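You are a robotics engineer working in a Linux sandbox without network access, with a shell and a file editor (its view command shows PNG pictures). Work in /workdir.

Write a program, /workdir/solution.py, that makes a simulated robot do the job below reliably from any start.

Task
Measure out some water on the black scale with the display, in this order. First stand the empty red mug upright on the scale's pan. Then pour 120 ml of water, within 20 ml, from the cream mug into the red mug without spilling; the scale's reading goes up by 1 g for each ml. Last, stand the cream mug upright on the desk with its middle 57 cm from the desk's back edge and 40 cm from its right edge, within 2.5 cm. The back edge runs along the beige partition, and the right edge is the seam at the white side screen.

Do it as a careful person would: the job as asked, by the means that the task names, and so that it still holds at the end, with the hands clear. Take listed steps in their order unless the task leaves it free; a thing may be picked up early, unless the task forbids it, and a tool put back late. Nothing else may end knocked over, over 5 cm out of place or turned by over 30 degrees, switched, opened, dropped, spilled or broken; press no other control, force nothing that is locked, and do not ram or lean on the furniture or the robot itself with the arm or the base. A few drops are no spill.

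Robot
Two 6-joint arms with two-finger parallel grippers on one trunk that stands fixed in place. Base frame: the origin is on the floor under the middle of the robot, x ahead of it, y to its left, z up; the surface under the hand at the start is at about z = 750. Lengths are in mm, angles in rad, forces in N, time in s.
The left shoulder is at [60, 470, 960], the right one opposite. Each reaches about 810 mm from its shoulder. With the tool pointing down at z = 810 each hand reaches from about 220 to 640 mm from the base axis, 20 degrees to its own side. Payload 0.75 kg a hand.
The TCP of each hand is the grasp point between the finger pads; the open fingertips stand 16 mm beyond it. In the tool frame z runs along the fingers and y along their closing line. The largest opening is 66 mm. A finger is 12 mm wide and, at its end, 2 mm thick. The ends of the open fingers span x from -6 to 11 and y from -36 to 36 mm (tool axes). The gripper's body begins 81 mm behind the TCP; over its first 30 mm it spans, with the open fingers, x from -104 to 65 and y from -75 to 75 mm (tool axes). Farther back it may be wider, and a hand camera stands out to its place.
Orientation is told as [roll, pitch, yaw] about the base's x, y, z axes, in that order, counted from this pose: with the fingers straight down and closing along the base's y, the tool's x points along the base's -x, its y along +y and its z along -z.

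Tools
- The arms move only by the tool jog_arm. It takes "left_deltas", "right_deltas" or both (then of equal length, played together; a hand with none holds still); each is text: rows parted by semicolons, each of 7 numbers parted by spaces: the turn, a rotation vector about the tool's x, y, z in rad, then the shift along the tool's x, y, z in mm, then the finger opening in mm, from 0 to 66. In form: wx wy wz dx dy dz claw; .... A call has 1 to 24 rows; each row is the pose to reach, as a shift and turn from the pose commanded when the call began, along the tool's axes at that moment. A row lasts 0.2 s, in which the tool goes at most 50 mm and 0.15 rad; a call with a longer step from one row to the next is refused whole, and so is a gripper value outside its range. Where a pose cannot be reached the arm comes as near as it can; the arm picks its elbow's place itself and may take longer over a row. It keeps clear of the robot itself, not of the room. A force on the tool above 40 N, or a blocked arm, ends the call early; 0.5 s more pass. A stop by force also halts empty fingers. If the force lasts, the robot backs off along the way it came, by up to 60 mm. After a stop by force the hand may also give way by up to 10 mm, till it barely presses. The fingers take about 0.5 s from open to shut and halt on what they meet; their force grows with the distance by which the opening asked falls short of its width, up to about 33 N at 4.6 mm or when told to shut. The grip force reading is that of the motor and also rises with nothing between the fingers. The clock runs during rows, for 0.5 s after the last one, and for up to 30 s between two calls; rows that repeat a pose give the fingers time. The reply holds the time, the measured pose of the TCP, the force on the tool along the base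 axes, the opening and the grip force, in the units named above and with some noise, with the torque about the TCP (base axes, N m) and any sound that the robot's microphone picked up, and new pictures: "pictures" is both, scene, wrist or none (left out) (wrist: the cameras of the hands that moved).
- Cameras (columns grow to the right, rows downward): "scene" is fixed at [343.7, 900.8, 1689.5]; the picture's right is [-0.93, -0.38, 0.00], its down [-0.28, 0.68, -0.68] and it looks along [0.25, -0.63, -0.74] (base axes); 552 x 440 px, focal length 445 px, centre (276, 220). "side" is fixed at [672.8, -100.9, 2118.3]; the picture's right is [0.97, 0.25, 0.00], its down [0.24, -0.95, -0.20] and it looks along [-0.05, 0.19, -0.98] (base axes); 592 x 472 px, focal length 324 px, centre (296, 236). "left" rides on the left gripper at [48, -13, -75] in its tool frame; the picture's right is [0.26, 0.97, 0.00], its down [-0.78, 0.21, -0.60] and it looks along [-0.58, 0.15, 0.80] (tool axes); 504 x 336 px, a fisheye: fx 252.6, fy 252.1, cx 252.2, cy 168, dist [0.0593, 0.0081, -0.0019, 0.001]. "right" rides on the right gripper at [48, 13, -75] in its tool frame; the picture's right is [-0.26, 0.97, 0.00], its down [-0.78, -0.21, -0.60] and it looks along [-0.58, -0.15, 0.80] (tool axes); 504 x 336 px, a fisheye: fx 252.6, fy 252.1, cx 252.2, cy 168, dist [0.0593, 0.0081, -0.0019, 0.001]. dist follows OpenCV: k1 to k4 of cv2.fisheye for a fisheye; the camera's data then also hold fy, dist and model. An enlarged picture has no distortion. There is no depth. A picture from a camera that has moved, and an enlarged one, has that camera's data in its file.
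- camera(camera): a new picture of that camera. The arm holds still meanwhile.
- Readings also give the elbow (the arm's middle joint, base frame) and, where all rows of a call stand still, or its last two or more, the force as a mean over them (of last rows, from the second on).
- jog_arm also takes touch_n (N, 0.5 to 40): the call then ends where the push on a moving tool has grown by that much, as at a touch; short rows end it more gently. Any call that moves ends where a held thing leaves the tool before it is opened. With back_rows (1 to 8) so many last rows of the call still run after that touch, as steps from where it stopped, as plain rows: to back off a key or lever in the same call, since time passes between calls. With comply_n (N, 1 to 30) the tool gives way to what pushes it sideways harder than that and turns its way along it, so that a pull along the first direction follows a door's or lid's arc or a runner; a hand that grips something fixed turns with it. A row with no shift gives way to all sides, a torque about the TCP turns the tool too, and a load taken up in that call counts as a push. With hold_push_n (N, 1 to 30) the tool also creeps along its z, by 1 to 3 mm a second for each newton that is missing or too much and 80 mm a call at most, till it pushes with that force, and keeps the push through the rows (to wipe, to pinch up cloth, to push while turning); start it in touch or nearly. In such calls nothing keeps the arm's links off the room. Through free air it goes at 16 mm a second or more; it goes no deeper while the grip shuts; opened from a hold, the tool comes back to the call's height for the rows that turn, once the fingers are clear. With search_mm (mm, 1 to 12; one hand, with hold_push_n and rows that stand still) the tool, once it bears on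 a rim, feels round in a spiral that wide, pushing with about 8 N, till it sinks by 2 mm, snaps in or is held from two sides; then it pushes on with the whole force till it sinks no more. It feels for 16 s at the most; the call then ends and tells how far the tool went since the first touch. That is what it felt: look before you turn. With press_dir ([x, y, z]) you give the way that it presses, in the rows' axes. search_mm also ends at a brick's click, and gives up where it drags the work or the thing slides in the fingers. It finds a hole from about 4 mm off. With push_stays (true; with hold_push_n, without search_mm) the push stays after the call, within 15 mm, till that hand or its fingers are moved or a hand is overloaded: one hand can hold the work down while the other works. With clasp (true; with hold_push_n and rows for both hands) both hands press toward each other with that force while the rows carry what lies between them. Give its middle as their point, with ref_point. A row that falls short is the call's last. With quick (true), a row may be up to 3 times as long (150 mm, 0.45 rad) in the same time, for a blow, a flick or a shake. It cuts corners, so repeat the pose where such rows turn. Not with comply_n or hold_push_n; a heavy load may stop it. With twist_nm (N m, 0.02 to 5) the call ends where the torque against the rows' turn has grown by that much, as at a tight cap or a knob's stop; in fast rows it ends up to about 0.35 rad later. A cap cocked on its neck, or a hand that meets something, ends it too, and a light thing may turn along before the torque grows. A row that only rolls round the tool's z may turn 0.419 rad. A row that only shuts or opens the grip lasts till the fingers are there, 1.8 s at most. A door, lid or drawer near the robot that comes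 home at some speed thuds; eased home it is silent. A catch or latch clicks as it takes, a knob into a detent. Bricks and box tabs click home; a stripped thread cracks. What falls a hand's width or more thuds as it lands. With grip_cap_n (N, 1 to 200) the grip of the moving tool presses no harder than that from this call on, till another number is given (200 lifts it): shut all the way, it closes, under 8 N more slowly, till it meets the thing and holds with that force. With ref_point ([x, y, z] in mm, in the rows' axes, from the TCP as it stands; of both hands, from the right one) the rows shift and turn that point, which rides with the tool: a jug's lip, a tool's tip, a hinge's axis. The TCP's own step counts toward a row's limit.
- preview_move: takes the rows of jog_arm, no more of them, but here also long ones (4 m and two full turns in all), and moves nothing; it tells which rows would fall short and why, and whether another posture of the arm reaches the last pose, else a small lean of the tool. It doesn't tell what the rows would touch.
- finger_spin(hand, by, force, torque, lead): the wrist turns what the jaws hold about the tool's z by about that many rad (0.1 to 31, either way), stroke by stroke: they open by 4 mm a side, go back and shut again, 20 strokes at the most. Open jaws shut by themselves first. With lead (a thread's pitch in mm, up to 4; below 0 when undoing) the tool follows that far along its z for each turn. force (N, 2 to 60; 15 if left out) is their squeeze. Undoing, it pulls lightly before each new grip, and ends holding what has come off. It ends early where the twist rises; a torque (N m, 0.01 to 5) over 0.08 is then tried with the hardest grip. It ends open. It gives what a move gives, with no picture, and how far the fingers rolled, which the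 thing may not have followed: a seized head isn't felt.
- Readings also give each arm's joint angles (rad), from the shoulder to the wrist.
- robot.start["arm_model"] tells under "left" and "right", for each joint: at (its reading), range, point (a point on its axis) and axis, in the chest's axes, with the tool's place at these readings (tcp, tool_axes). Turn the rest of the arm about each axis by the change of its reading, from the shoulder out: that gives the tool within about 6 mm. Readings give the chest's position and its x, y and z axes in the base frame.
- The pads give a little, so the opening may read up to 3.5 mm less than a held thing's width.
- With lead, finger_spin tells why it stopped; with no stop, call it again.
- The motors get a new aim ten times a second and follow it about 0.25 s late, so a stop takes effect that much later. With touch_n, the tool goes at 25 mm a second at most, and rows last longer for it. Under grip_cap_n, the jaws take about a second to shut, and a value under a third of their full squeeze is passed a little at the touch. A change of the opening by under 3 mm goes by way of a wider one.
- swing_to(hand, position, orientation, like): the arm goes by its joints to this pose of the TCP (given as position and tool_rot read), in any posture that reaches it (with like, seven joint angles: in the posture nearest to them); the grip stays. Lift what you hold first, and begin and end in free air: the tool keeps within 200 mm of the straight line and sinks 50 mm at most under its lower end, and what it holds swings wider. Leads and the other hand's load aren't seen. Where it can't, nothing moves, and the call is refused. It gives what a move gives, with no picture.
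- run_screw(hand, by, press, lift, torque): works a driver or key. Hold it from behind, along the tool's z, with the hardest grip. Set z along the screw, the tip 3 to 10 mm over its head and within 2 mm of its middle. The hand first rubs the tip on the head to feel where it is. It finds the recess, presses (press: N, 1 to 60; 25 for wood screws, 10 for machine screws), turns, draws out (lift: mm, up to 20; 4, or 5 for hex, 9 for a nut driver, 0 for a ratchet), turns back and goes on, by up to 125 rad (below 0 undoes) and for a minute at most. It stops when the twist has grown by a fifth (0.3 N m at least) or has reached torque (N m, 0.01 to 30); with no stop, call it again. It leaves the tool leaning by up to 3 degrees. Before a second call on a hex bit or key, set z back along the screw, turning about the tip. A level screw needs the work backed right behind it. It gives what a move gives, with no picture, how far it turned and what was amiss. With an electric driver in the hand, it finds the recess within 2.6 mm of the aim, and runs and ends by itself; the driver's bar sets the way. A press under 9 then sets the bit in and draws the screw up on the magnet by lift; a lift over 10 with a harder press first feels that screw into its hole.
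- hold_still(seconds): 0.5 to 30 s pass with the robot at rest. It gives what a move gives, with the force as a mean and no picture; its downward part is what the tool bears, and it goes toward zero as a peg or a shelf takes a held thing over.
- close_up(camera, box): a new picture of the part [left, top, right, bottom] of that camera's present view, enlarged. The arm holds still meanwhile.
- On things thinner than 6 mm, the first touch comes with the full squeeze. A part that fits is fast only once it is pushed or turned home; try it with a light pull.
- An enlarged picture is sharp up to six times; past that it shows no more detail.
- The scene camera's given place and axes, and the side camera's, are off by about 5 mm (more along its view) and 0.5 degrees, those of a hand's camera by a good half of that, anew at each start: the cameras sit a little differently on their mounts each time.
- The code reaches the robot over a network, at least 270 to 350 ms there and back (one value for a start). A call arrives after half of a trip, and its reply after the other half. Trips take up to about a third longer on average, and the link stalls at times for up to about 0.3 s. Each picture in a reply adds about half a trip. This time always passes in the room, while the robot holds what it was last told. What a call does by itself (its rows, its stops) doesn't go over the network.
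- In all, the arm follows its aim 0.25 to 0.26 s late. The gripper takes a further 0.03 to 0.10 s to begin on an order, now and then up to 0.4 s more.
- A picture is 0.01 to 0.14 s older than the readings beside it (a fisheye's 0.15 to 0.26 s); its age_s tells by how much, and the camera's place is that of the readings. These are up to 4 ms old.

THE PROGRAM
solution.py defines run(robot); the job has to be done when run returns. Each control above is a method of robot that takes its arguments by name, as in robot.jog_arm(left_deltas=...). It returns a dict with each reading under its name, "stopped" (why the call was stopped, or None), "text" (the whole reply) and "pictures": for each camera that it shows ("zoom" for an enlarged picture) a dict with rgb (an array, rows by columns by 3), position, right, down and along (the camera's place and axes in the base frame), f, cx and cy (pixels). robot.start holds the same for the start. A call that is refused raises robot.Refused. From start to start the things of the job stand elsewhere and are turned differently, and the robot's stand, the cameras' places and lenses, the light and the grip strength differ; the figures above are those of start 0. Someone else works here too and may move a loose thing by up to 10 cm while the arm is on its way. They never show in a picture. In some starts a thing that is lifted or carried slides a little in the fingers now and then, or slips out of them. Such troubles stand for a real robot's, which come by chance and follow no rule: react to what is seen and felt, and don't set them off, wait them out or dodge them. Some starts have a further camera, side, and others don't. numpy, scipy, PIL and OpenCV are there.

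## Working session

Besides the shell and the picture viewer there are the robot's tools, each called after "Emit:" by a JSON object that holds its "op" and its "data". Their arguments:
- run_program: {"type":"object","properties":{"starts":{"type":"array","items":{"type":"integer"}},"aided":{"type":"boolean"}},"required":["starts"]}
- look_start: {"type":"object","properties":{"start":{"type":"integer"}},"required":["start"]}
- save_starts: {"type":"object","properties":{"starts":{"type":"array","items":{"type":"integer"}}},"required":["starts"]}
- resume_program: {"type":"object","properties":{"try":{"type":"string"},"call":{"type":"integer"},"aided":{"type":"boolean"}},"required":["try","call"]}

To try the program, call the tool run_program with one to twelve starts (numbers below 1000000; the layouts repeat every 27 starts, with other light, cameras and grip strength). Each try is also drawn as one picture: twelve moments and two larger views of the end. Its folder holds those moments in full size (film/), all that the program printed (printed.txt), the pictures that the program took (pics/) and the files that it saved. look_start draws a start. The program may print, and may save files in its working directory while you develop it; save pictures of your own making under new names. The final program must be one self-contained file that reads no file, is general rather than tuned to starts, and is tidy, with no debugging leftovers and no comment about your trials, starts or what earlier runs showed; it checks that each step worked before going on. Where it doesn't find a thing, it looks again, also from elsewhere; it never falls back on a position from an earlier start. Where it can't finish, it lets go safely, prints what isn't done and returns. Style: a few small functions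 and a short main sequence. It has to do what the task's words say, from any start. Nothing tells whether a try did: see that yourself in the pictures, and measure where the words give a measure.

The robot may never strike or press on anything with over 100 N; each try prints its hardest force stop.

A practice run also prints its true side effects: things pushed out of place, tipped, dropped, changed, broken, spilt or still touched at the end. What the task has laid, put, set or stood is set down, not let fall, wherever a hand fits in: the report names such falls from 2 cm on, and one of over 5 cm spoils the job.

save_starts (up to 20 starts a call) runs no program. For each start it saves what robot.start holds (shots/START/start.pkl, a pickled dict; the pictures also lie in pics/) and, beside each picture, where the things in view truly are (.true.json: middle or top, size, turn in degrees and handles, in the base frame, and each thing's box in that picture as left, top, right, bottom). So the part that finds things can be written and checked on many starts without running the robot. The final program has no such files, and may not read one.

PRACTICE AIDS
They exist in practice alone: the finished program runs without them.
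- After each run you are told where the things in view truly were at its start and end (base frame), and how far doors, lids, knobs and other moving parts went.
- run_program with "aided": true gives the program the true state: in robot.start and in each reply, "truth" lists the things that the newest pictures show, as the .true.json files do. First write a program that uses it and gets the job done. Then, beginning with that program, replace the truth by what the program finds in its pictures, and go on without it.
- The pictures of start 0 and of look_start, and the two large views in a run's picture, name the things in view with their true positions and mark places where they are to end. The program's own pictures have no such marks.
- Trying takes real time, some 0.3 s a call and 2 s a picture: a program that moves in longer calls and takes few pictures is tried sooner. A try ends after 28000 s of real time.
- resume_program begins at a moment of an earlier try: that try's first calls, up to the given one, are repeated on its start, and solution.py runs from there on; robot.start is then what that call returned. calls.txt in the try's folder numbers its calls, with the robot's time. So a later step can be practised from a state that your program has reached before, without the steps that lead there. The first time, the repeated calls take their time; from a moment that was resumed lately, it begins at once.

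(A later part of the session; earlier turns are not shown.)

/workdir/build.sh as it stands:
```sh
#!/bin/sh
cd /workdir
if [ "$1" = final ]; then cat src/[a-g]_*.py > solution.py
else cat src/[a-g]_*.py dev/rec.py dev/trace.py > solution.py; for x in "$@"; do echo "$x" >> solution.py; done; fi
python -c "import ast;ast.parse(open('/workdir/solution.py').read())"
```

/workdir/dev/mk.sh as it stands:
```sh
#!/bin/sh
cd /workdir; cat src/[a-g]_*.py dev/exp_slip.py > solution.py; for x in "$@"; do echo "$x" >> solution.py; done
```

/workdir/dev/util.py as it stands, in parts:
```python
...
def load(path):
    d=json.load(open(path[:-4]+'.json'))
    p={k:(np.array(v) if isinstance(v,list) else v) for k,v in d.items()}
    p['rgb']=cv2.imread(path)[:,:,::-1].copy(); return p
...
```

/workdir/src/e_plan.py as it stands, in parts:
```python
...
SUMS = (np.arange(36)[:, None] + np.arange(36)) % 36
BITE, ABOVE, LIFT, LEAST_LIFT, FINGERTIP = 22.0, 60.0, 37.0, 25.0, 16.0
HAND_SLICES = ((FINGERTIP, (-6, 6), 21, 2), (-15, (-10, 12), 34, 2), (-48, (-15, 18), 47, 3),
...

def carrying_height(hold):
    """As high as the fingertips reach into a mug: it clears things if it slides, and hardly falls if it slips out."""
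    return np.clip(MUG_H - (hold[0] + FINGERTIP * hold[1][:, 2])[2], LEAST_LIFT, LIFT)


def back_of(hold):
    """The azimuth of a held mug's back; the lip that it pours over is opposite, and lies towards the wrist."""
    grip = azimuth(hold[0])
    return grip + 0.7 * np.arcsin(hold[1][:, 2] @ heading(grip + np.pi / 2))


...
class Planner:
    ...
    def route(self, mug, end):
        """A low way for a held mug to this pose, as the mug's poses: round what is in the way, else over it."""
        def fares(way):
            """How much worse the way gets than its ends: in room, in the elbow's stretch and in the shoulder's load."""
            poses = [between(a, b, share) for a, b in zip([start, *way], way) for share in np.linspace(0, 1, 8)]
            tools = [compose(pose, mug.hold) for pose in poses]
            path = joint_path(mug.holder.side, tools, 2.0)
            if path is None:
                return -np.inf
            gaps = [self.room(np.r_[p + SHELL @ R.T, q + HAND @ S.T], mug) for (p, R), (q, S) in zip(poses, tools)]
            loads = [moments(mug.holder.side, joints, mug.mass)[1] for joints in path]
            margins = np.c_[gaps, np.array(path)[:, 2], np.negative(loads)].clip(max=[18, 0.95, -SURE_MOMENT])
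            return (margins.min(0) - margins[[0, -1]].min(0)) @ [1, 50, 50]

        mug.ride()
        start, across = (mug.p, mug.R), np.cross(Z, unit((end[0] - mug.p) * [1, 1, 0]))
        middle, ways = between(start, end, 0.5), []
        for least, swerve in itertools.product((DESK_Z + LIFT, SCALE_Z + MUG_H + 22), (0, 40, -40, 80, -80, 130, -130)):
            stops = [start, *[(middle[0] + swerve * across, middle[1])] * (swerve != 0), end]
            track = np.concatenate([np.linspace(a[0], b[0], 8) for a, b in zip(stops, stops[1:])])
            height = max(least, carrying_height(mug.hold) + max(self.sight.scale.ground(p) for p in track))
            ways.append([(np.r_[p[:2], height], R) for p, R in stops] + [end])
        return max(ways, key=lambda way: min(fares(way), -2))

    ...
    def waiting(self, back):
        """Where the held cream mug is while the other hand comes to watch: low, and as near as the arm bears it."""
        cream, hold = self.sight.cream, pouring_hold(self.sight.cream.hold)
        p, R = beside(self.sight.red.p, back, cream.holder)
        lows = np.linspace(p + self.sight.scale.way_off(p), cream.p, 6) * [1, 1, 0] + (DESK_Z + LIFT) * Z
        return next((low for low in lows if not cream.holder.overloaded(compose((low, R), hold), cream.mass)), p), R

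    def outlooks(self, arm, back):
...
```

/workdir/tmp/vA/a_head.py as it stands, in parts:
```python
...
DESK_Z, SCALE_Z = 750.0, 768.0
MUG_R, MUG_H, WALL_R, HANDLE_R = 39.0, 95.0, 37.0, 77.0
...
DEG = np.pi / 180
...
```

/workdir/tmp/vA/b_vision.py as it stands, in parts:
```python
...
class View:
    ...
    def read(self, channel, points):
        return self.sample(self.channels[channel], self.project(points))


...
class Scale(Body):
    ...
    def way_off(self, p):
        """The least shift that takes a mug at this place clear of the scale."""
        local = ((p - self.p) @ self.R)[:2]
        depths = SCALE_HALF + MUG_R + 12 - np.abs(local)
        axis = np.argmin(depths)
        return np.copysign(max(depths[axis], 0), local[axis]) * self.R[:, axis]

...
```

Emit:
{"op": "resume_program", "data": {"try": "049_start1055", "call": 170, "aided": true}}

```text
start 1055: the program ran to its end; ended at 304 s after 6 calls; force stops 0; side effects: spilled 12 ml or g; something was spilt; picture: runs/054_start1055/film.png
truly, at the start (base frame, mm): mug middle [382.0, 31.0, 797.0], turned 73.0 degrees; post scale pan top [612.0, 53.0, 768.0], turned -135.0 degrees; mug middle [513.0, -187.0, 797.0], turned -135.0 degrees; spare desk top [757.0, -35.0, 750.0], turned -135.0 degrees; usb stick middle [297.0, -113.0, 754.0], turned -95.0 degrees; eraser middle [366.0, -210.0, 756.0], turned -135.0 degrees; post scale tare button middle [499.0, 88.0, 769.0], slid to -0.0 (shut 0.0, open 2.0)
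truly, at the end (base frame, mm): mug middle [595.0, 84.0, 815.0], turned 89.0 degrees; mug middle [362.0, -27.0, 797.0], turned -113.0 degrees; spare desk top [757.0, -35.0, 750.0], turned -135.0 degrees; post scale tare button middle [499.0, 88.0, 769.0], slid to -0.0 (shut 0.0, open 2.0); usb stick middle [297.0, -113.0, 754.0], turned -95.0 degrees; post scale middle [599.0, 66.0, 759.0], turned -135.0 degrees; eraser middle [366.0, -210.0, 756.0], turned -135.0 degrees; front left aerial middle [379.0, -656.0, 799.0], turned to 63.7 degrees (shut 0.0, open 75.0); router power plug middle [298.0, -689.0, 777.0], turned -144.0 degrees; sticky note middle [287.0, -760.0, 814.0], turned -133.0 degrees; left aerial middle [382.0, -755.0, 835.0], turned to -11.8 degrees (shut 0.0, open -75.0); network plug middle [216.0, -740.0, 779.0], turned -144.0 degrees; front right aerial middle [158.0, -789.0, 820.0], turned to -16.2 degrees (shut 0.0, open -75.0); wi-fi button middle [238.0, -796.0, 814.0], slid to -0.0 (shut 0.0, open 2.0); rear left aerial middle [414.0, -777.0, 824.0], turned to -0.4 degrees (shut 0.0, open 75.0)
truly, parts that move: post scale tare button slides from 0 (shut) to 2 (open) mm: -0 at the start, -0 to -0 on the way, -0 at the end; front left aerial turns from 0 (shut) to 75 (open) degrees: 63.7 at the start, 63.7 to 63.7 on the way, 63.7 at the end; left aerial turns from 0 (shut) to -75 (open) degrees: -11.8 at the start, -11.8 to -11.8 on the way, -11.8 at the end; front right aerial turns from 0 (shut) to -75 (open) degrees: -16.2 at the start, -16.2 to -16.2 on the way, -16.2 at the end; wi-fi button slides from 0 (shut) to 2 (open) mm: -0 at the start, -0 to -0 on the way, -0 at the end; rear left aerial turns from 0 (shut) to 75 (open)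 degrees: -0.4 at the start, -0.4 to -0.4 on the way, -0.4 at the end
t 298.3 [347.3 -29.1 884.8] gap 6.1 grip 17.9 [([368.0, -50.0, 839.0], 'tilt', 2, 'yaw', -127.0)] None 
t 301.8 [425.3   6.6 898.6] gap 0.0 grip 10.9 [([362.0, -27.0, 797.0], 'tilt', 0, 'yaw', -113.0)] stopped in row 13 (l 
end [([362.0, -27.0, 797.0], 'tilt', 0, 'yaw', -113.0)] [ 1.  -0.3 -0. ] [ 0.3  1.  -0. ]
```

```bash
cd /workdir; dev/mk.sh "LEGS=[([0,0,20],0,25,0,90),([113,57,20],65,25,0,90),([113,57,50],65,25,0,80)]"
```

```text
(no output)
```

Emit:
{"op": "resume_program", "data": {"try": "049_start1055", "call": 170, "aided": true}}

```text
start 1055: the program ran to its end; ended at 305 s after 6 calls; force stops 0; side effects: spilled 8 ml or g; something was spilt; picture: runs/055_start1055/film.png
truly, at the start (base frame, mm): mug middle [382.0, 31.0, 797.0], turned 73.0 degrees; post scale pan top [612.0, 53.0, 768.0], turned -135.0 degrees; mug middle [513.0, -187.0, 797.0], turned -135.0 degrees; spare desk top [757.0, -35.0, 750.0], turned -135.0 degrees; usb stick middle [297.0, -113.0, 754.0], turned -95.0 degrees; eraser middle [366.0, -210.0, 756.0], turned -135.0 degrees; post scale tare button middle [499.0, 88.0, 769.0], slid to -0.0 (shut 0.0, open 2.0)
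truly, at the end (base frame, mm): mug middle [595.0, 84.0, 815.0], turned 89.0 degrees; mug middle [375.0, -17.0, 797.0], turned -118.0 degrees; spare desk top [757.0, -35.0, 750.0], turned -135.0 degrees; post scale tare button middle [499.0, 88.0, 769.0], slid to -0.0 (shut 0.0, open 2.0); usb stick middle [297.0, -113.0, 754.0], turned -95.0 degrees; post scale middle [599.0, 66.0, 759.0], turned -135.0 degrees; eraser middle [366.0, -210.0, 756.0], turned -135.0 degrees; front left aerial middle [379.0, -656.0, 799.0], turned to 63.7 degrees (shut 0.0, open 75.0); router power plug middle [298.0, -689.0, 777.0], turned -144.0 degrees; sticky note middle [287.0, -760.0, 814.0], turned -133.0 degrees; left aerial middle [382.0, -755.0, 835.0], turned to -11.8 degrees (shut 0.0, open -75.0); network plug middle [216.0, -740.0, 779.0], turned -144.0 degrees; front right aerial middle [158.0, -789.0, 820.0], turned to -16.2 degrees (shut 0.0, open -75.0); wi-fi button middle [238.0, -796.0, 814.0], slid to -0.0 (shut 0.0, open 2.0); rear left aerial middle [414.0, -777.0, 824.0], turned to -0.4 degrees (shut 0.0, open 75.0)
truly, parts that move: post scale tare button slides from 0 (shut) to 2 (open) mm: -0 at the start, -0 to -0 on the way, -0 at the end; front left aerial turns from 0 (shut) to 75 (open) degrees: 63.7 at the start, 63.7 to 63.7 on the way, 63.7 at the end; left aerial turns from 0 (shut) to -75 (open) degrees: -11.8 at the start, -11.8 to -11.8 on the way, -11.8 at the end; front right aerial turns from 0 (shut) to -75 (open) degrees: -16.2 at the start, -16.2 to -16.2 on the way, -16.2 at the end; wi-fi button slides from 0 (shut) to 2 (open) mm: -0 at the start, -0 to -0 on the way, -0 at the end; rear left aerial turns from 0 (shut) to 75 (open)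 degrees: -0.4 at the start, -0.4 to -0.4 on the way, -0.4 at the end
t 298.9 [348.5 -29.3 888.7] gap 5.8 grip 33.2 [([374.0, -42.0, 843.0], 'tilt', 12, 'yaw', -128.0)] None 
t 302.1 [410.9  -0.4 899.1] gap 0.0 grip 25.4 [([375.0, -17.0, 797.0], 'tilt', 0, 'yaw', -118.0)] stopped in row 12 (l 
end [([375.0, -17.0, 797.0], 'tilt', 0, 'yaw', -118.0)] [ 1.  -0.2 -0. ] [ 0.2  1.  -0. ]
```

```bash
cd /workdir; dev/mk.sh "LEGS=[([0,0,0],0,13,0,90),([113,57,-3],65,13,0,90),([113,57,50],65,13,0,80)]"
```

```text
(no output)
```

Emit:
{"op": "resume_program", "data": {"try": "049_start1055", "call": 170, "aided": true}}

```text
start 1055: the program ran to its end; ended at 309 s after 7 calls; force stops 0; side effects: spilled 4 ml or g; something was spilt; picture: runs/056_start1055/film.png
truly, at the start (base frame, mm): mug middle [382.0, 31.0, 797.0], turned 73.0 degrees; post scale pan top [612.0, 53.0, 768.0], turned -135.0 degrees; mug middle [513.0, -187.0, 797.0], turned -135.0 degrees; spare desk top [757.0, -35.0, 750.0], turned -135.0 degrees; usb stick middle [297.0, -113.0, 754.0], turned -95.0 degrees; eraser middle [366.0, -210.0, 756.0], turned -135.0 degrees; post scale tare button middle [499.0, 88.0, 769.0], slid to -0.0 (shut 0.0, open 2.0)
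truly, at the end (base frame, mm): mug middle [595.0, 84.0, 815.0], turned 89.0 degrees; mug middle [464.0, 11.0, 797.0], turned -64.0 degrees; spare desk top [757.0, -35.0, 750.0], turned -135.0 degrees; post scale tare button middle [499.0, 88.0, 769.0], slid to -0.0 (shut 0.0, open 2.0); post scale middle [599.0, 66.0, 759.0], turned -135.0 degrees; usb stick middle [297.0, -113.0, 754.0], turned -95.0 degrees; eraser middle [366.0, -210.0, 756.0], turned -135.0 degrees; front left aerial middle [379.0, -656.0, 799.0], turned to 63.7 degrees (shut 0.0, open 75.0); router power plug middle [298.0, -689.0, 777.0], turned -144.0 degrees; sticky note middle [287.0, -760.0, 814.0], turned -133.0 degrees; left aerial middle [382.0, -755.0, 835.0], turned to -11.8 degrees (shut 0.0, open -75.0); network plug middle [216.0, -740.0, 779.0], turned -144.0 degrees; front right aerial middle [158.0, -789.0, 820.0], turned to -16.2 degrees (shut 0.0, open -75.0); wi-fi button middle [238.0, -796.0, 814.0], slid to -0.0 (shut 0.0, open 2.0); rear left aerial middle [414.0, -777.0, 824.0], turned to -0.4 degrees (shut 0.0, open 75.0)
truly, parts that move: post scale tare button slides from 0 (shut) to 2 (open) mm: -0 at the start, -0 to -0 on the way, -0 at the end; front left aerial turns from 0 (shut) to 75 (open) degrees: 63.7 at the start, 63.7 to 63.7 on the way, 63.7 at the end; left aerial turns from 0 (shut) to -75 (open) degrees: -11.8 at the start, -11.8 to -11.8 on the way, -11.8 at the end; front right aerial turns from 0 (shut) to -75 (open) degrees: -16.2 at the start, -16.2 to -16.2 on the way, -16.2 at the end; wi-fi button slides from 0 (shut) to 2 (open) mm: -0 at the start, -0 to -0 on the way, -0 at the end; rear left aerial turns from 0 (shut) to 75 (open) degrees: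 -0.4 at the start, -0.4 to -0.4 on the way, -0.4 at the end
t 298.3 [347.8 -28.4 867.3] gap 5.8 grip 33.2 [([368.0, -50.0, 822.0], 'tilt', 1, 'yaw', -128.0)] None 
t 303.5 [459.   19.4 875.9] gap 4.3 grip 32.6 [([479.0, 15.0, 805.0], 'tilt', 15, 'yaw', -65.0)] None 
t 306.2 [463.9  26.7 926.8] gap 0.0 grip 25.6 [([464.0, 11.0, 797.0], 'tilt', 0, 'yaw', -64.0)] stopped in row 8 (le 
end [([464.0, 11.0, 797.0], 'tilt', 0, 'yaw', -64.0)] [ 1.  -0.2 -0. ] [ 0.2  1.  -0. ]
```

```bash
cd /workdir; dev/mk.sh "LEGS=[([0,0,10],0,13,0,90),([113,57,10],65,13,0,90),([113,57,50],65,13,0,80)]"
```

```text
(no output)
```

Emit:
{"op": "resume_program", "data": {"try": "049_start1055", "call": 170, "aided": true}}

```text
start 1055: the program ran to its end; ended at 305 s after 6 calls; force stops 0; side effects: spilled 5 ml or g; something was spilt; picture: runs/057_start1055/film.png
truly, at the start (base frame, mm): mug middle [382.0, 31.0, 797.0], turned 73.0 degrees; post scale pan top [612.0, 53.0, 768.0], turned -135.0 degrees; mug middle [513.0, -187.0, 797.0], turned -135.0 degrees; spare desk top [757.0, -35.0, 750.0], turned -135.0 degrees; usb stick middle [297.0, -113.0, 754.0], turned -95.0 degrees; eraser middle [366.0, -210.0, 756.0], turned -135.0 degrees; post scale tare button middle [499.0, 88.0, 769.0], slid to -0.0 (shut 0.0, open 2.0)
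truly, at the end (base frame, mm): mug middle [595.0, 84.0, 815.0], turned 89.0 degrees; mug middle [372.0, -24.0, 797.0], turned -112.0 degrees; spare desk top [757.0, -35.0, 750.0], turned -135.0 degrees; post scale tare button middle [499.0, 88.0, 769.0], slid to -0.0 (shut 0.0, open 2.0); usb stick middle [297.0, -113.0, 754.0], turned -95.0 degrees; post scale middle [599.0, 66.0, 759.0], turned -135.0 degrees; eraser middle [366.0, -210.0, 756.0], turned -135.0 degrees; front left aerial middle [379.0, -656.0, 799.0], turned to 63.7 degrees (shut 0.0, open 75.0); router power plug middle [298.0, -689.0, 777.0], turned -144.0 degrees; sticky note middle [287.0, -760.0, 814.0], turned -133.0 degrees; left aerial middle [382.0, -755.0, 835.0], turned to -11.8 degrees (shut 0.0, open -75.0); network plug middle [216.0, -740.0, 779.0], turned -144.0 degrees; front right aerial middle [158.0, -789.0, 820.0], turned to -16.2 degrees (shut 0.0, open -75.0); wi-fi button middle [238.0, -796.0, 814.0], slid to -0.0 (shut 0.0, open 2.0); rear left aerial middle [414.0, -777.0, 824.0], turned to -0.4 degrees (shut 0.0, open 75.0)
truly, parts that move: post scale tare button slides from 0 (shut) to 2 (open) mm: -0 at the start, -0 to -0 on the way, -0 at the end; front left aerial turns from 0 (shut) to 75 (open) degrees: 63.7 at the start, 63.7 to 63.7 on the way, 63.7 at the end; left aerial turns from 0 (shut) to -75 (open) degrees: -11.8 at the start, -11.8 to -11.8 on the way, -11.8 at the end; front right aerial turns from 0 (shut) to -75 (open) degrees: -16.2 at the start, -16.2 to -16.2 on the way, -16.2 at the end; wi-fi button slides from 0 (shut) to 2 (open) mm: -0 at the start, -0 to -0 on the way, -0 at the end; rear left aerial turns from 0 (shut) to 75 (open)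 degrees: -0.4 at the start, -0.4 to -0.4 on the way, -0.4 at the end
t 298.3 [346.9 -28.4 877.6] gap 5.8 grip 33.2 [([367.0, -49.0, 832.0], 'tilt', 1, 'yaw', -128.0)] None 
t 301.9 [431.2   7.1 892.5] gap 0.0 grip 25.4 [([372.0, -24.0, 797.0], 'tilt', 0, 'yaw', -112.0)] stopped in row 14 (l 
end [([372.0, -24.0, 797.0], 'tilt', 0, 'yaw', -112.0)] [ 1.  -0.3 -0. ] [ 0.3  1.  -0. ]
```

```bash
cd /workdir; dev/mk.sh "LEGS=[([0,0,0],0,13,0,90),([113,57,-3],65,13,0,90)]"
```

```text
(no output)
```

Emit:
{"op": "resume_program", "data": {"try": "049_start1055", "call": 170, "aided": true}}

```text
start 1055: the program ran to its end; ended at 306 s after 6 calls; force stops 0; side effects: mug is still touched; picture: runs/058_start1055/film.png
truly, at the start (base frame, mm): mug middle [382.0, 31.0, 797.0], turned 73.0 degrees; post scale pan top [612.0, 53.0, 768.0], turned -135.0 degrees; mug middle [513.0, -187.0, 797.0], turned -135.0 degrees; spare desk top [757.0, -35.0, 750.0], turned -135.0 degrees; usb stick middle [297.0, -113.0, 754.0], turned -95.0 degrees; eraser middle [366.0, -210.0, 756.0], turned -135.0 degrees; post scale tare button middle [499.0, 88.0, 769.0], slid to -0.0 (shut 0.0, open 2.0)
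truly, at the end (base frame, mm): mug middle [595.0, 84.0, 815.0], turned 89.0 degrees; mug middle [479.0, 15.0, 805.0], turned -66.0 degrees; spare desk top [757.0, -35.0, 750.0], turned -135.0 degrees; post scale tare button middle [499.0, 88.0, 769.0], slid to -0.0 (shut 0.0, open 2.0); post scale middle [599.0, 66.0, 759.0], turned -135.0 degrees; usb stick middle [297.0, -113.0, 754.0], turned -95.0 degrees; eraser middle [366.0, -210.0, 756.0], turned -135.0 degrees; front left aerial middle [379.0, -656.0, 799.0], turned to 63.7 degrees (shut 0.0, open 75.0); router power plug middle [298.0, -689.0, 777.0], turned -144.0 degrees; sticky note middle [287.0, -760.0, 814.0], turned -133.0 degrees; left aerial middle [382.0, -755.0, 835.0], turned to -11.8 degrees (shut 0.0, open -75.0); network plug middle [216.0, -740.0, 779.0], turned -144.0 degrees; front right aerial middle [158.0, -789.0, 820.0], turned to -16.2 degrees (shut 0.0, open -75.0); wi-fi button middle [238.0, -796.0, 814.0], slid to -0.0 (shut 0.0, open 2.0); rear left aerial middle [414.0, -777.0, 824.0], turned to -0.4 degrees (shut 0.0, open 75.0)
truly, parts that move: post scale tare button slides from 0 (shut) to 2 (open) mm: -0 at the start, -0 to -0 on the way, -0 at the end; front left aerial turns from 0 (shut) to 75 (open) degrees: 63.7 at the start, 63.7 to 63.7 on the way, 63.7 at the end; left aerial turns from 0 (shut) to -75 (open) degrees: -11.8 at the start, -11.8 to -11.8 on the way, -11.8 at the end; front right aerial turns from 0 (shut) to -75 (open) degrees: -16.2 at the start, -16.2 to -16.2 on the way, -16.2 at the end; wi-fi button slides from 0 (shut) to 2 (open) mm: -0 at the start, -0 to -0 on the way, -0 at the end; rear left aerial turns from 0 (shut) to 75 (open) degrees: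 -0.4 at the start, -0.4 to -0.4 on the way, -0.4 at the end
t 298.3 [347.8 -28.4 867.3] gap 5.8 grip 33.2 [([368.0, -50.0, 822.0], 'tilt', 1, 'yaw', -128.0)] None 
t 303.5 [459.   19.4 875.9] gap 4.3 grip 32.6 [([479.0, 15.0, 805.0], 'tilt', 15, 'yaw', -65.0)] None 
end [([479.0, 15.0, 805.0], 'tilt', 15, 'yaw', -66.0)] [ 1.  -0.2 -0. ] [ 0.2  1.  -0. ]
```

```bash
cd /workdir; dev/mk.sh "LEGS=[([0,0,0],0,0,0,90),([113,57,-8],65,13,0,90)]"
```

```text
(no output)
```

Emit:
{"op": "resume_program", "data": {"try": "049_start1055", "call": 170, "aided": true}}

```text
start 1055: the program ran to its end; ended at 306 s after 6 calls; force stops 0; side effects: mug is still touched; picture: runs/059_start1055/film.png
truly, at the start (base frame, mm): mug middle [382.0, 31.0, 797.0], turned 73.0 degrees; post scale pan top [612.0, 53.0, 768.0], turned -135.0 degrees; mug middle [513.0, -187.0, 797.0], turned -135.0 degrees; spare desk top [757.0, -35.0, 750.0], turned -135.0 degrees; usb stick middle [297.0, -113.0, 754.0], turned -95.0 degrees; eraser middle [366.0, -210.0, 756.0], turned -135.0 degrees; post scale tare button middle [499.0, 88.0, 769.0], slid to -0.0 (shut 0.0, open 2.0)
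truly, at the end (base frame, mm): mug middle [596.0, 85.0, 815.0], turned 89.0 degrees; mug middle [476.0, 16.0, 804.0], turned -67.0 degrees; spare desk top [757.0, -35.0, 750.0], turned -135.0 degrees; post scale tare button middle [500.0, 89.0, 769.0], slid to -0.0 (shut 0.0, open 2.0); post scale middle [599.0, 66.0, 759.0], turned -135.0 degrees; usb stick middle [297.0, -113.0, 754.0], turned -95.0 degrees; eraser middle [366.0, -210.0, 756.0], turned -135.0 degrees; front left aerial middle [379.0, -656.0, 799.0], turned to 63.7 degrees (shut 0.0, open 75.0); router power plug middle [298.0, -689.0, 777.0], turned -144.0 degrees; sticky note middle [287.0, -760.0, 814.0], turned -133.0 degrees; left aerial middle [382.0, -755.0, 835.0], turned to -11.8 degrees (shut 0.0, open -75.0); network plug middle [216.0, -740.0, 779.0], turned -144.0 degrees; front right aerial middle [158.0, -789.0, 820.0], turned to -16.2 degrees (shut 0.0, open -75.0); wi-fi button middle [238.0, -796.0, 814.0], slid to -0.0 (shut 0.0, open 2.0); rear left aerial middle [414.0, -777.0, 824.0], turned to -0.4 degrees (shut 0.0, open 75.0)
truly, parts that move: post scale tare button slides from 0 (shut) to 2 (open) mm: -0 at the start, -0 to -0 on the way, -0 at the end; front left aerial turns from 0 (shut) to 75 (open) degrees: 63.7 at the start, 63.7 to 63.7 on the way, 63.7 at the end; left aerial turns from 0 (shut) to -75 (open) degrees: -11.8 at the start, -11.8 to -11.8 on the way, -11.8 at the end; front right aerial turns from 0 (shut) to -75 (open) degrees: -16.2 at the start, -16.2 to -16.2 on the way, -16.2 at the end; wi-fi button slides from 0 (shut) to 2 (open) mm: -0 at the start, -0 to -0 on the way, -0 at the end; rear left aerial turns from 0 (shut) to 75 (open) degrees: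 -0.4 at the start, -0.4 to -0.4 on the way, -0.4 at the end
t 297.7 [348.2 -29.5 867.9] gap 5.8 grip 33.2 [([363.0, -59.0, 826.0], 'tilt', 13, 'yaw', -129.0)] None 
t 302.9 [452.8  17.  865.7] gap 5.0 grip 33.3 [([476.0, 16.0, 804.0], 'tilt', 11, 'yaw', -67.0)] None 
end [([476.0, 16.0, 804.0], 'tilt', 11, 'yaw', -67.0)] [ 1.  -0.2 -0. ] [ 0.2  1.  -0. ]
```

```bash
cd /workdir; grep -n "class Scale" -A75 src/b_vision.py; grep -n "class Mug" -A95 src/b_vision.py
```

```text
299:class Scale(Body):
300-    """Its place is the middle of its top; its x runs from the display towards the pan."""
301-    name = 'scale'
302-
303-    def __init__(self):
304-        super().__init__(Z * SCALE_Z, np.eye(3), LYING)
305-
306-    def curves(self, eye):
307-        points, tangents, outwards = rectangle(SCALE_HALF, 22, 16)
308-        points = points - 3.0 * Z * (np.sum((eye - self.at(points)) @ self.R * outwards, -1) > 0)[:, None]
309-        pane, pane_tangents, _ = rectangle(DISPLAY_HALF, 3, 8)
310-        return [(self.at(points), tangents @ self.R.T, self.p, LIGHT, STEP, -0.12),
311-                (self.at(pane + DISPLAY_AT), pane_tangents @ self.R.T, self.at(DISPLAY_AT), LIGHT, STEP, 0.15)]
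312-
313-    def candidates(self, view, places):
314-        """The few places and turns at which a dark slab with a pale green display best explains the picture."""
315-        light, _, red = view.channels
316-        green = (np.clip(-red / 0.08, 0, 1) * np.clip((light - 0.5) / 0.2, 0, 1)).astype(np.float32)
317-        around = 10 * heading(np.arange(6) * 60 * DEG)
318-        scores = np.nan_to_num(view.sample(green, view.project(places[:, None] + around))).mean(1)
319-        displays = places[peaks(scores, places, 40, 12)]
320-        turns = turn(np.arange(72)[:, None] * 5 * DEG * Z)
321-        rim, _, outwards = rectangle(SCALE_HALF, 22, 5)
322-        pane, _, pane_outwards = rectangle(DISPLAY_HALF, 5, 3)
323-        pale = np.r_[rim + 8 * outwards - DISPLAY_AT, pane - 4 * pane_outwards]
324-        dark = np.r_[rim - 6 * outwards - DISPLAY_AT, pane + 5 * pane_outwards]
325-        pale, dark = (view.read(LIGHT, displays[:, None, None] + spots @ turns.transpose(0, 2, 1))
326-                      for spots in (pale, dark))
327-        scores = np.nan_to_num(np.clip(pale - dark, -0.4, 0.4)).mean(-1)
328-        best = peaks(scores.max(1), displays, 3, 30)
329-        return [(displays[i] - turns[scores[i].argmax()] @ DISPLAY_AT, turns[scores[i].argmax()]) for i in best]
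330-
331-    def display(self, view):
332-        """The three digits that a picture shows, and how well the worst of them matches."""
333-        spots = grid(np.arange(13.5, -9, -0.5), np.arange(29, -12, -0.5), [0])[:, :, 0]
334-        face = np.nan_to_num(view.read(LIGHT, self.at(DISPLAY_AT + spots)))
335-        scores = np.array([[[cv2.matchTemplate(face[:, left:left + 36], glyph(digit, blur), cv2.TM_CCOEFF_NORMED)
336-                             for digit in range(10)] for left in (0, 22, 44)] for blur in (0.5, 1.5, 2.5)])
337-        scores = maximum_filter(scores, (1, 1, 1, 3, 3)).transpose(0, 3, 4, 1, 2).reshape(-1, 3, 10)
338-        best = scores[np.argmax(scores.max(2).sum(1))]
339-        return int(best.argmax(1) @ [100, 10, 1]), best.max(1).min()
340-
341-    def covers(self, points):
342-        return np.all(np.abs((points - self.p) @ self.R)[..., :2] < SCALE_HALF, axis=-1)
343-
344-    def way_off(self, p):
345-        """The least shift that takes a mug at this place clear of the scale."""
346-        local = ((p - self.p) @ self.R)[:2]
347-        depths = SCALE_HALF + MUG_R + 12 - np.abs(local)
348-        axis = np.argmin(depths)
349-        return np.copysign(max(depths[axis], 0), local[axis]) * self.R[:, axis]
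350-
351-    def ground(self, p):
352-        """The height of what a mug at this place would come down on."""
353-        return SCALE_Z if norm(self.way_off(p)) > 8 else DESK_Z
354-
355-
356-class Desk(Body):
357-    """Its place is its back right corner; its x runs towards the back and its y to the left."""
358-    name = 'desk'
359-
360-    def __init__(self):
361-        super().__init__(Z * DESK_Z, np.eye(3), EXACT)
362-
363-    def curves(self, eye):
364-        back = [np.outer(np.linspace(y, y + 180, 10), Y) for y in range(100, 900, 200)]
365-        seam = np.outer(np.linspace(-SCREEN_LENGTH - 15, -SCREEN_LENGTH - 215, 30), X)
366-        return [(self.at(seam), self.R[:, 0], self.at(seam + 20 * Y), LIGHT, RIDGE, -0.02)] + [
367-            (self.at(part), self.R[:, 1], self.at(part - 20 * X), YELLOW, STEP, -0.06) for part in back]
368-
369-    @staticmethod
370-    def colours(view, points):
371-        """How beige, and how plainly pale, a picture is at these points."""
372-        beige = np.clip(np.minimum(view.read(RED, points) / 0.06, view.read(YELLOW, points) / 0.1), 0, 1)
373-        return np.nan_to_num(beige), (beige < 0.4) & (view.read(LIGHT, points) > 0.45)
374-
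174:class Mug(Body):
175-    """Its place is the middle of its foot; its z runs up its axis and its x towards the handle."""
176-
177-    def __init__(self, name, mass):
178-        super().__init__(Z * DESK_Z, np.eye(3), STANDING)
179-        self.name, self.is_red, self.mass, self.holder, self.hold = name, 'red' in name, mass, None, None
180-
181-    def note_hold(self, arm):
182-        """Notes the pose of the tool that holds it, in its own axes."""
183-        p, R = arm.pose()
184-        self.holder, self.hold = arm, ((p - self.p) @ self.R, self.R.T @ R)
185-
186-    def stand(self, foot, R):
187-        self.holder = None
188-        self.place(foot, righted(R), STANDING)
189-
190-    def ride(self):
191-        p, R = self.holder.pose()
192-        self.place(p - R @ self.hold[1].T @ self.hold[0], R @ self.hold[1].T, HELD)
193-
194-    def tint(self, view):
195-        """How much each pixel looks like this mug's glaze, from 0 to 1."""
196-        light, yellow, red = view.channels
197-        if self.is_red:
198-            return np.clip((red - 0.08) / 0.15, 0, 1) * (yellow < 0.3 * red + 0.05)
199-        return np.clip((yellow - 0.04) / 0.08, 0, 1) * (red < 0.6 * yellow + 0.03) * (light > 0.45)
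200-
201-    def curves(self, eye):
202-        local = (eye - self.p) @ self.R
203-        facing, half = azimuth(local), np.arccos(min(MUG_R / norm(local[:2]), 0.99))
204-        near = facing + np.linspace(-half, half, 22)[1:-1]
205-        far = facing + np.linspace(half, 2 * np.pi - half, 26)[1:-1]
206-        glaze = (RED, STEP, 0.08) if self.is_red else (YELLOW, STEP, 0.04)
207-        middle, top = self.at(Z * MUG_H / 2), self.at(Z * MUG_H)
208-
209-        def arc(angles, radius, height):
210-            return self.at(radius * heading(angles) + height * Z), heading(angles + np.pi / 2) @ self.R.T
211-
212-        sides = MUG_R * heading(facing + np.array([[half], [-half]])) + np.linspace(10, MUG_H - 6, 12)[:, None] * Z
213-        found = [(self.at(sides.reshape(-1, 3)), self.R[:, 2], middle, *glaze),
214-                 (*arc(near if local[2] > 0 else far, MUG_R - 1, 1.0), middle, *glaze)]
215-        if self.holder and norm(local) < 200 and local[2] < MUG_H + 35:
216-            found[1] = (*arc(near, WALL_R - 0.7, MUG_H), middle, LIGHT, STEP, 0.08)
217-        if local[2] < MUG_H + 0.02 * norm(local):
218-            return found + [(*arc(near, MUG_R - 0.5, MUG_H - 0.5), middle, *glaze)]
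219-        if self.is_red:
220-            return found + [(*arc(near, WALL_R, MUG_H), top, RED, STEP, -0.08),
221-                            (*arc(far, WALL_R - 0.8, MUG_H - 0.5), top, LIGHT, RIDGE, 0.04)]
222-        return found + [(*arc(np.r_[near, far], WALL_R, MUG_H - 0.5), top, LIGHT, RIDGE, 0.03),
223-                        (*arc(far[::2], MUG_R - 0.5, MUG_H - 0.5), middle, *glaze)]
224-
225-    def slips(self):
226-        """The mug's pose, and the ones that it would have if it had swung or slid in the fingers."""
227-        pinch, axis = self.at(self.hold[0]), self.R @ self.hold[1][:, 1]
228-        return [(pinch + R @ (self.p - slide * self.R[:, 2] - pinch), R @ self.R)
229-                for R in turn(np.outer([0, -11, 11], axis) * DEG) for slide in (0, 11, 24)]
230-
231-    def candidates(self, view, feet):
232-        """The few of these places at which an upright mug best explains the picture's colours."""
233-        towards = view.mount.p - feet
234-        facing = azimuth(towards)[:, None]
235-        half = np.arccos(np.minimum(MUG_R / norm(towards[:, :2]), 0.99))[:, None]
236-        spots = [(a, 0) for a in (-0.7, -0.35, 0, 0.35, 0.7)] + [(a, h) for a in (-1, 1) for h in (0.2, 0.5, 0.8)]
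237-        spots += [(a, 1) for a in ((-0.6, -0.3, 0, 0.3, 0.6) if self.is_red else (-1.7, -1.35, 1.35, 1.7, 2))]
238-        angles, heights = np.array(spots).T
239-        outwards = heading(facing + half * angles)
240-        rim = feet[:, None] + MUG_R * outwards + heights[:, None] * MUG_H * Z
241-        across = outwards + np.outer((heights == 1) * 1.0 - (heights == 0), Z)
242-        if self.is_red:
243-            across[:, heights == 1] -= 2 * outwards[:, heights == 1]
244-        tint = self.tint(view).astype(np.float32)
245-        inside, outside = (view.sample(tint, view.project(rim + k * across)) for k in (-5, 5))
246-        scores = np.nan_to_num(inside - outside).mean(1)
247-        return [(foot, self.R) for foot in feet[peaks(scores, feet, 3, 30)]]
248-
249-    def find_handle(self, views):
250-        """Turns the mug about its axis to where the pictures show its handle; a hidden one stays where it was."""
251-        angles = np.arange(72) * 5 * DEG
252-        bow = np.array([(50, 84), (58, 83), (66, 77), (71, 66), (70, 54), (64, 41), (55, 30), (48, 24)])
253-        points = self.at(heading(angles)[:, None] * bow[:, :1] + bow[:, 1:] * Z)
254-        body = self.at((heading(angles)[:, None] * (MUG_R + 2) + np.outer([0, MUG_H], Z)).reshape(-1, 3))
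255-        scores = 0.15 * np.exp(-(wrap(angles) / 0.3) ** 2)
256-        for view in views:
257-            telling = np.ones(view.channels[0].shape, np.uint8)
258-            hull = cv2.convexHull(np.clip(view.project(body), -5000, 5000).round().astype(np.int32))
259-            cv2.fillConvexPoly(telling, hull, 0)
260-            tint = self.tint(view)
261-            evidence = np.where(tint > 0, 1.5 * tint - 0.5, -0.5 * (view.channels[LIGHT] > 0.5)) * telling
262-            scores += np.nan_to_num(view.sample(evidence.astype(np.float32), view.project(points))).mean(1)
263-        self.place(self.p, self.R @ spin(Z, angles[np.argmax(gaussian_filter1d(scores, 1, mode='wrap'))]), self.spread)
264-
265-
266-def rectangle(half, margin, count):
267-    """Points on a rectangle's sides, short of its corners, with their tangents and outward directions."""
268-    spread = np.linspace(-1, 1, count)[:, None]
269-    sides = [(sign * half[i] * out + spread * (half[1 - i] - margin) * along, along, sign * out)
```

```bash
cd /workdir; ls shots | head -40 | tr '\n' ' '; python - <<'EOF'
import json,glob,os,collections
seen=collections.defaultdict(list)
for s in range(27):
    fs=glob.glob(f'shots/{s}/**/*.true.json',recursive=True)
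    T={}
    for f in fs:
        d=json.load(open(f)); d=d if isinstance(d,list) else d.get('things',d)
        for t in d:
            c=t.get('centre',t.get('top'))
            if c and 150<c[0]<760 and -420<c[1]<520 and 740<c[2]<900: T[(t['name'],tuple(c))]=t
    print(s,[(k[0][:14],int(k[1][0]),int(k[1][1]),int(t['size'][2]) if 'size' in t else None) for k,t in T.items() if k[0] not in('mug','post scale','post scale pan','post scale tare button','spare desk','desk')])
EOF
```

```text
0 1 10 11 12 13 14 15 16 17 18 19 2 20 21 22 23 24 25 26 27 28 29 3 30 31 32 33 4 5 6 7 8 9 0 [('usb stick', 368, -42, 9), ('eraser', 426, -129, 12)]
1 [('usb stick', 297, -113, 9), ('eraser', 346, -190, 12)]
2 [('usb stick', 297, -113, 9), ('eraser', 366, -210, 12)]
3 [('router power p', 648, -377, 16), ('front left aer', 682, -296, None)]
4 [('usb stick', 340, -20, 9), ('eraser', 549, -40, 12)]
5 [('front left aer', 682, -346, None), ('left aerial', 753, -414, None)]
6 [('usb stick', 290, -20, 9), ('eraser', 427, -40, 12)]
7 [('usb stick', 240, -20, 9), ('eraser', 379, -40, 12)]
8 [('usb stick', 290, -20, 9), ('eraser', 384, -40, 12)]
9 [('eraser', 354, -199, 12), ('usb stick', 297, -113, 9)]
10 [('usb stick', 240, -20, 9), ('eraser', 463, -40, 12)]
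11 [('front left aer', 682, -346, None), ('left aerial', 753, -414, None)]
12 [('usb stick', 340, -20, 9), ('eraser', 559, -40, 12)]
13 [('usb stick', 290, -20, 9), ('eraser', 407, -40, 12)]
14 [('router power p', 648, -377, 16), ('front left aer', 682, -296, None), ('left aerial', 753, -364, None)]
15 [('router power p', 648, -377, 16), ('front left aer', 682, -296, None), ('left aerial', 753, -364, None)]
16 [('usb stick', 297, -113, 9), ('eraser', 365, -209, 12)]
17 []
18 [('router power p', 648, -377, 16), ('front left aer', 682, -296, None), ('left aerial', 753, -364, None)]
19 [('usb stick', 290, -20, 9), ('eraser', 397, -40, 12)]
20 [('usb stick', 240, -20, 9), ('eraser', 454, -40, 12)]
21 [('usb stick', 290, -20, 9), ('eraser', 401, -40, 12)]
22 [('front left aer', 732, -346, None), ('usb stick', 290, -20, 9)]
23 [('usb stick', 290, -20, 9), ('eraser', 389, -40, 12)]
24 [('front left aer', 682, -346, None), ('left aerial', 753, -414, None)]
25 [('front left aer', 682, -346, None), ('left aerial', 753, -414, None)]
26 [('usb stick', 240, -20, 9), ('eraser', 410, 23, 12)]
```

```bash
cd /workdir; grep -c "missed the rim" runs/0[34]*/printed.txt | grep -v ":0"; cat runs/049_start1062/printed.txt; python - <<'EOF'
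import re
p='/workdir/src/e_plan.py'; s=open(p).read()
s=s.replace("BITE, ABOVE, LIFT, LEAST_LIFT, FINGERTIP = 22.0, 60.0, 37.0, 25.0, 16.0","BITE, ABOVE, LIFT, LEAST_LIFT, FINGERTIP = 22.0, 60.0, 37.0, 22.0, 16.0")
old=s[s.index("def carrying_height"):s.index("def back_of")]
new='''def carrying_height(hold):
    """How high a mug is carried: clear of small things; lower in leaning fingers, from which a fall would topple it."""
    return np.interp(np.arccos(-hold[1][2, 2]) / DEG, [15, 30], [LIFT, LEAST_LIFT])


'''
s=s.replace(old,new)
s=s.replace("itertools.product((DESK_Z + LIFT, SCALE_Z + MUG_H + 22)","itertools.product((DESK_Z, SCALE_Z + MUG_H + 22)")
s=s.replace("""        lows = np.linspace(p + self.sight.scale.way_off(p), cream.p, 6) * [1, 1, 0] + (DESK_Z + LIFT) * Z
""","""        lows = np.linspace(p + self.sight.scale.way_off(p), cream.p, 6)
        lows[:, 2] = DESK_Z + carrying_height(cream.hold)
""")
open(p,'w').write(s)
EOF
diff src/e_plan.py old/src19/e_plan.py; ./build.sh
```

```text
runs/044_start271/printed.txt:1
runs/047_start1035/printed.txt:5
runs/049_start1055/printed.txt:7
runs/049_start1080/printed.txt:7
Trying again, since the red mug is no longer where it was.
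Trying again, since the red mug cannot be reached with this hold.
Trying again, since the red mug cannot be reached with this hold.
Trying again, since the red mug cannot be reached with this hold.
Trying again, since the red mug cannot be reached with this hold.
Trying again, since the red mug cannot be reached with this hold.
Done: standing the red mug on the scale.
Done: pouring 120 ml (122 ml weighed).
Done: standing the cream mug on its mark.
9c9
< BITE, ABOVE, LIFT, LEAST_LIFT, FINGERTIP = 22.0, 60.0, 37.0, 22.0, 16.0
---
> BITE, ABOVE, LIFT, LEAST_LIFT, FINGERTIP = 22.0, 60.0, 37.0, 25.0, 16.0
29,30c29,30
<     """How high a mug is carried: clear of small things; lower in leaning fingers, from which a fall would topple it."""
<     return np.interp(np.arccos(-hold[1][2, 2]) / DEG, [15, 30], [LIFT, LEAST_LIFT])
---
>     """As high as the fingertips reach into a mug: it clears things if it slides, and hardly falls if it slips out."""
>     return np.clip(MUG_H - (hold[0] + FINGERTIP * hold[1][:, 2])[2], LEAST_LIFT, LIFT)
185c185
<         for least, swerve in itertools.product((DESK_Z, SCALE_Z + MUG_H + 22), (0, 40, -40, 80, -80, 130, -130)):
---
>         for least, swerve in itertools.product((DESK_Z + LIFT, SCALE_Z + MUG_H + 22), (0, 40, -40, 80, -80, 130, -130)):
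202,203c202
<         lows = np.linspace(p + self.sight.scale.way_off(p), cream.p, 6)
<         lows[:, 2] = DESK_Z + carrying_height(cream.hold)
---
>         lows = np.linspace(p + self.sight.scale.way_off(p), cream.p, 6) * [1, 1, 0] + (DESK_Z + LIFT) * Z
```

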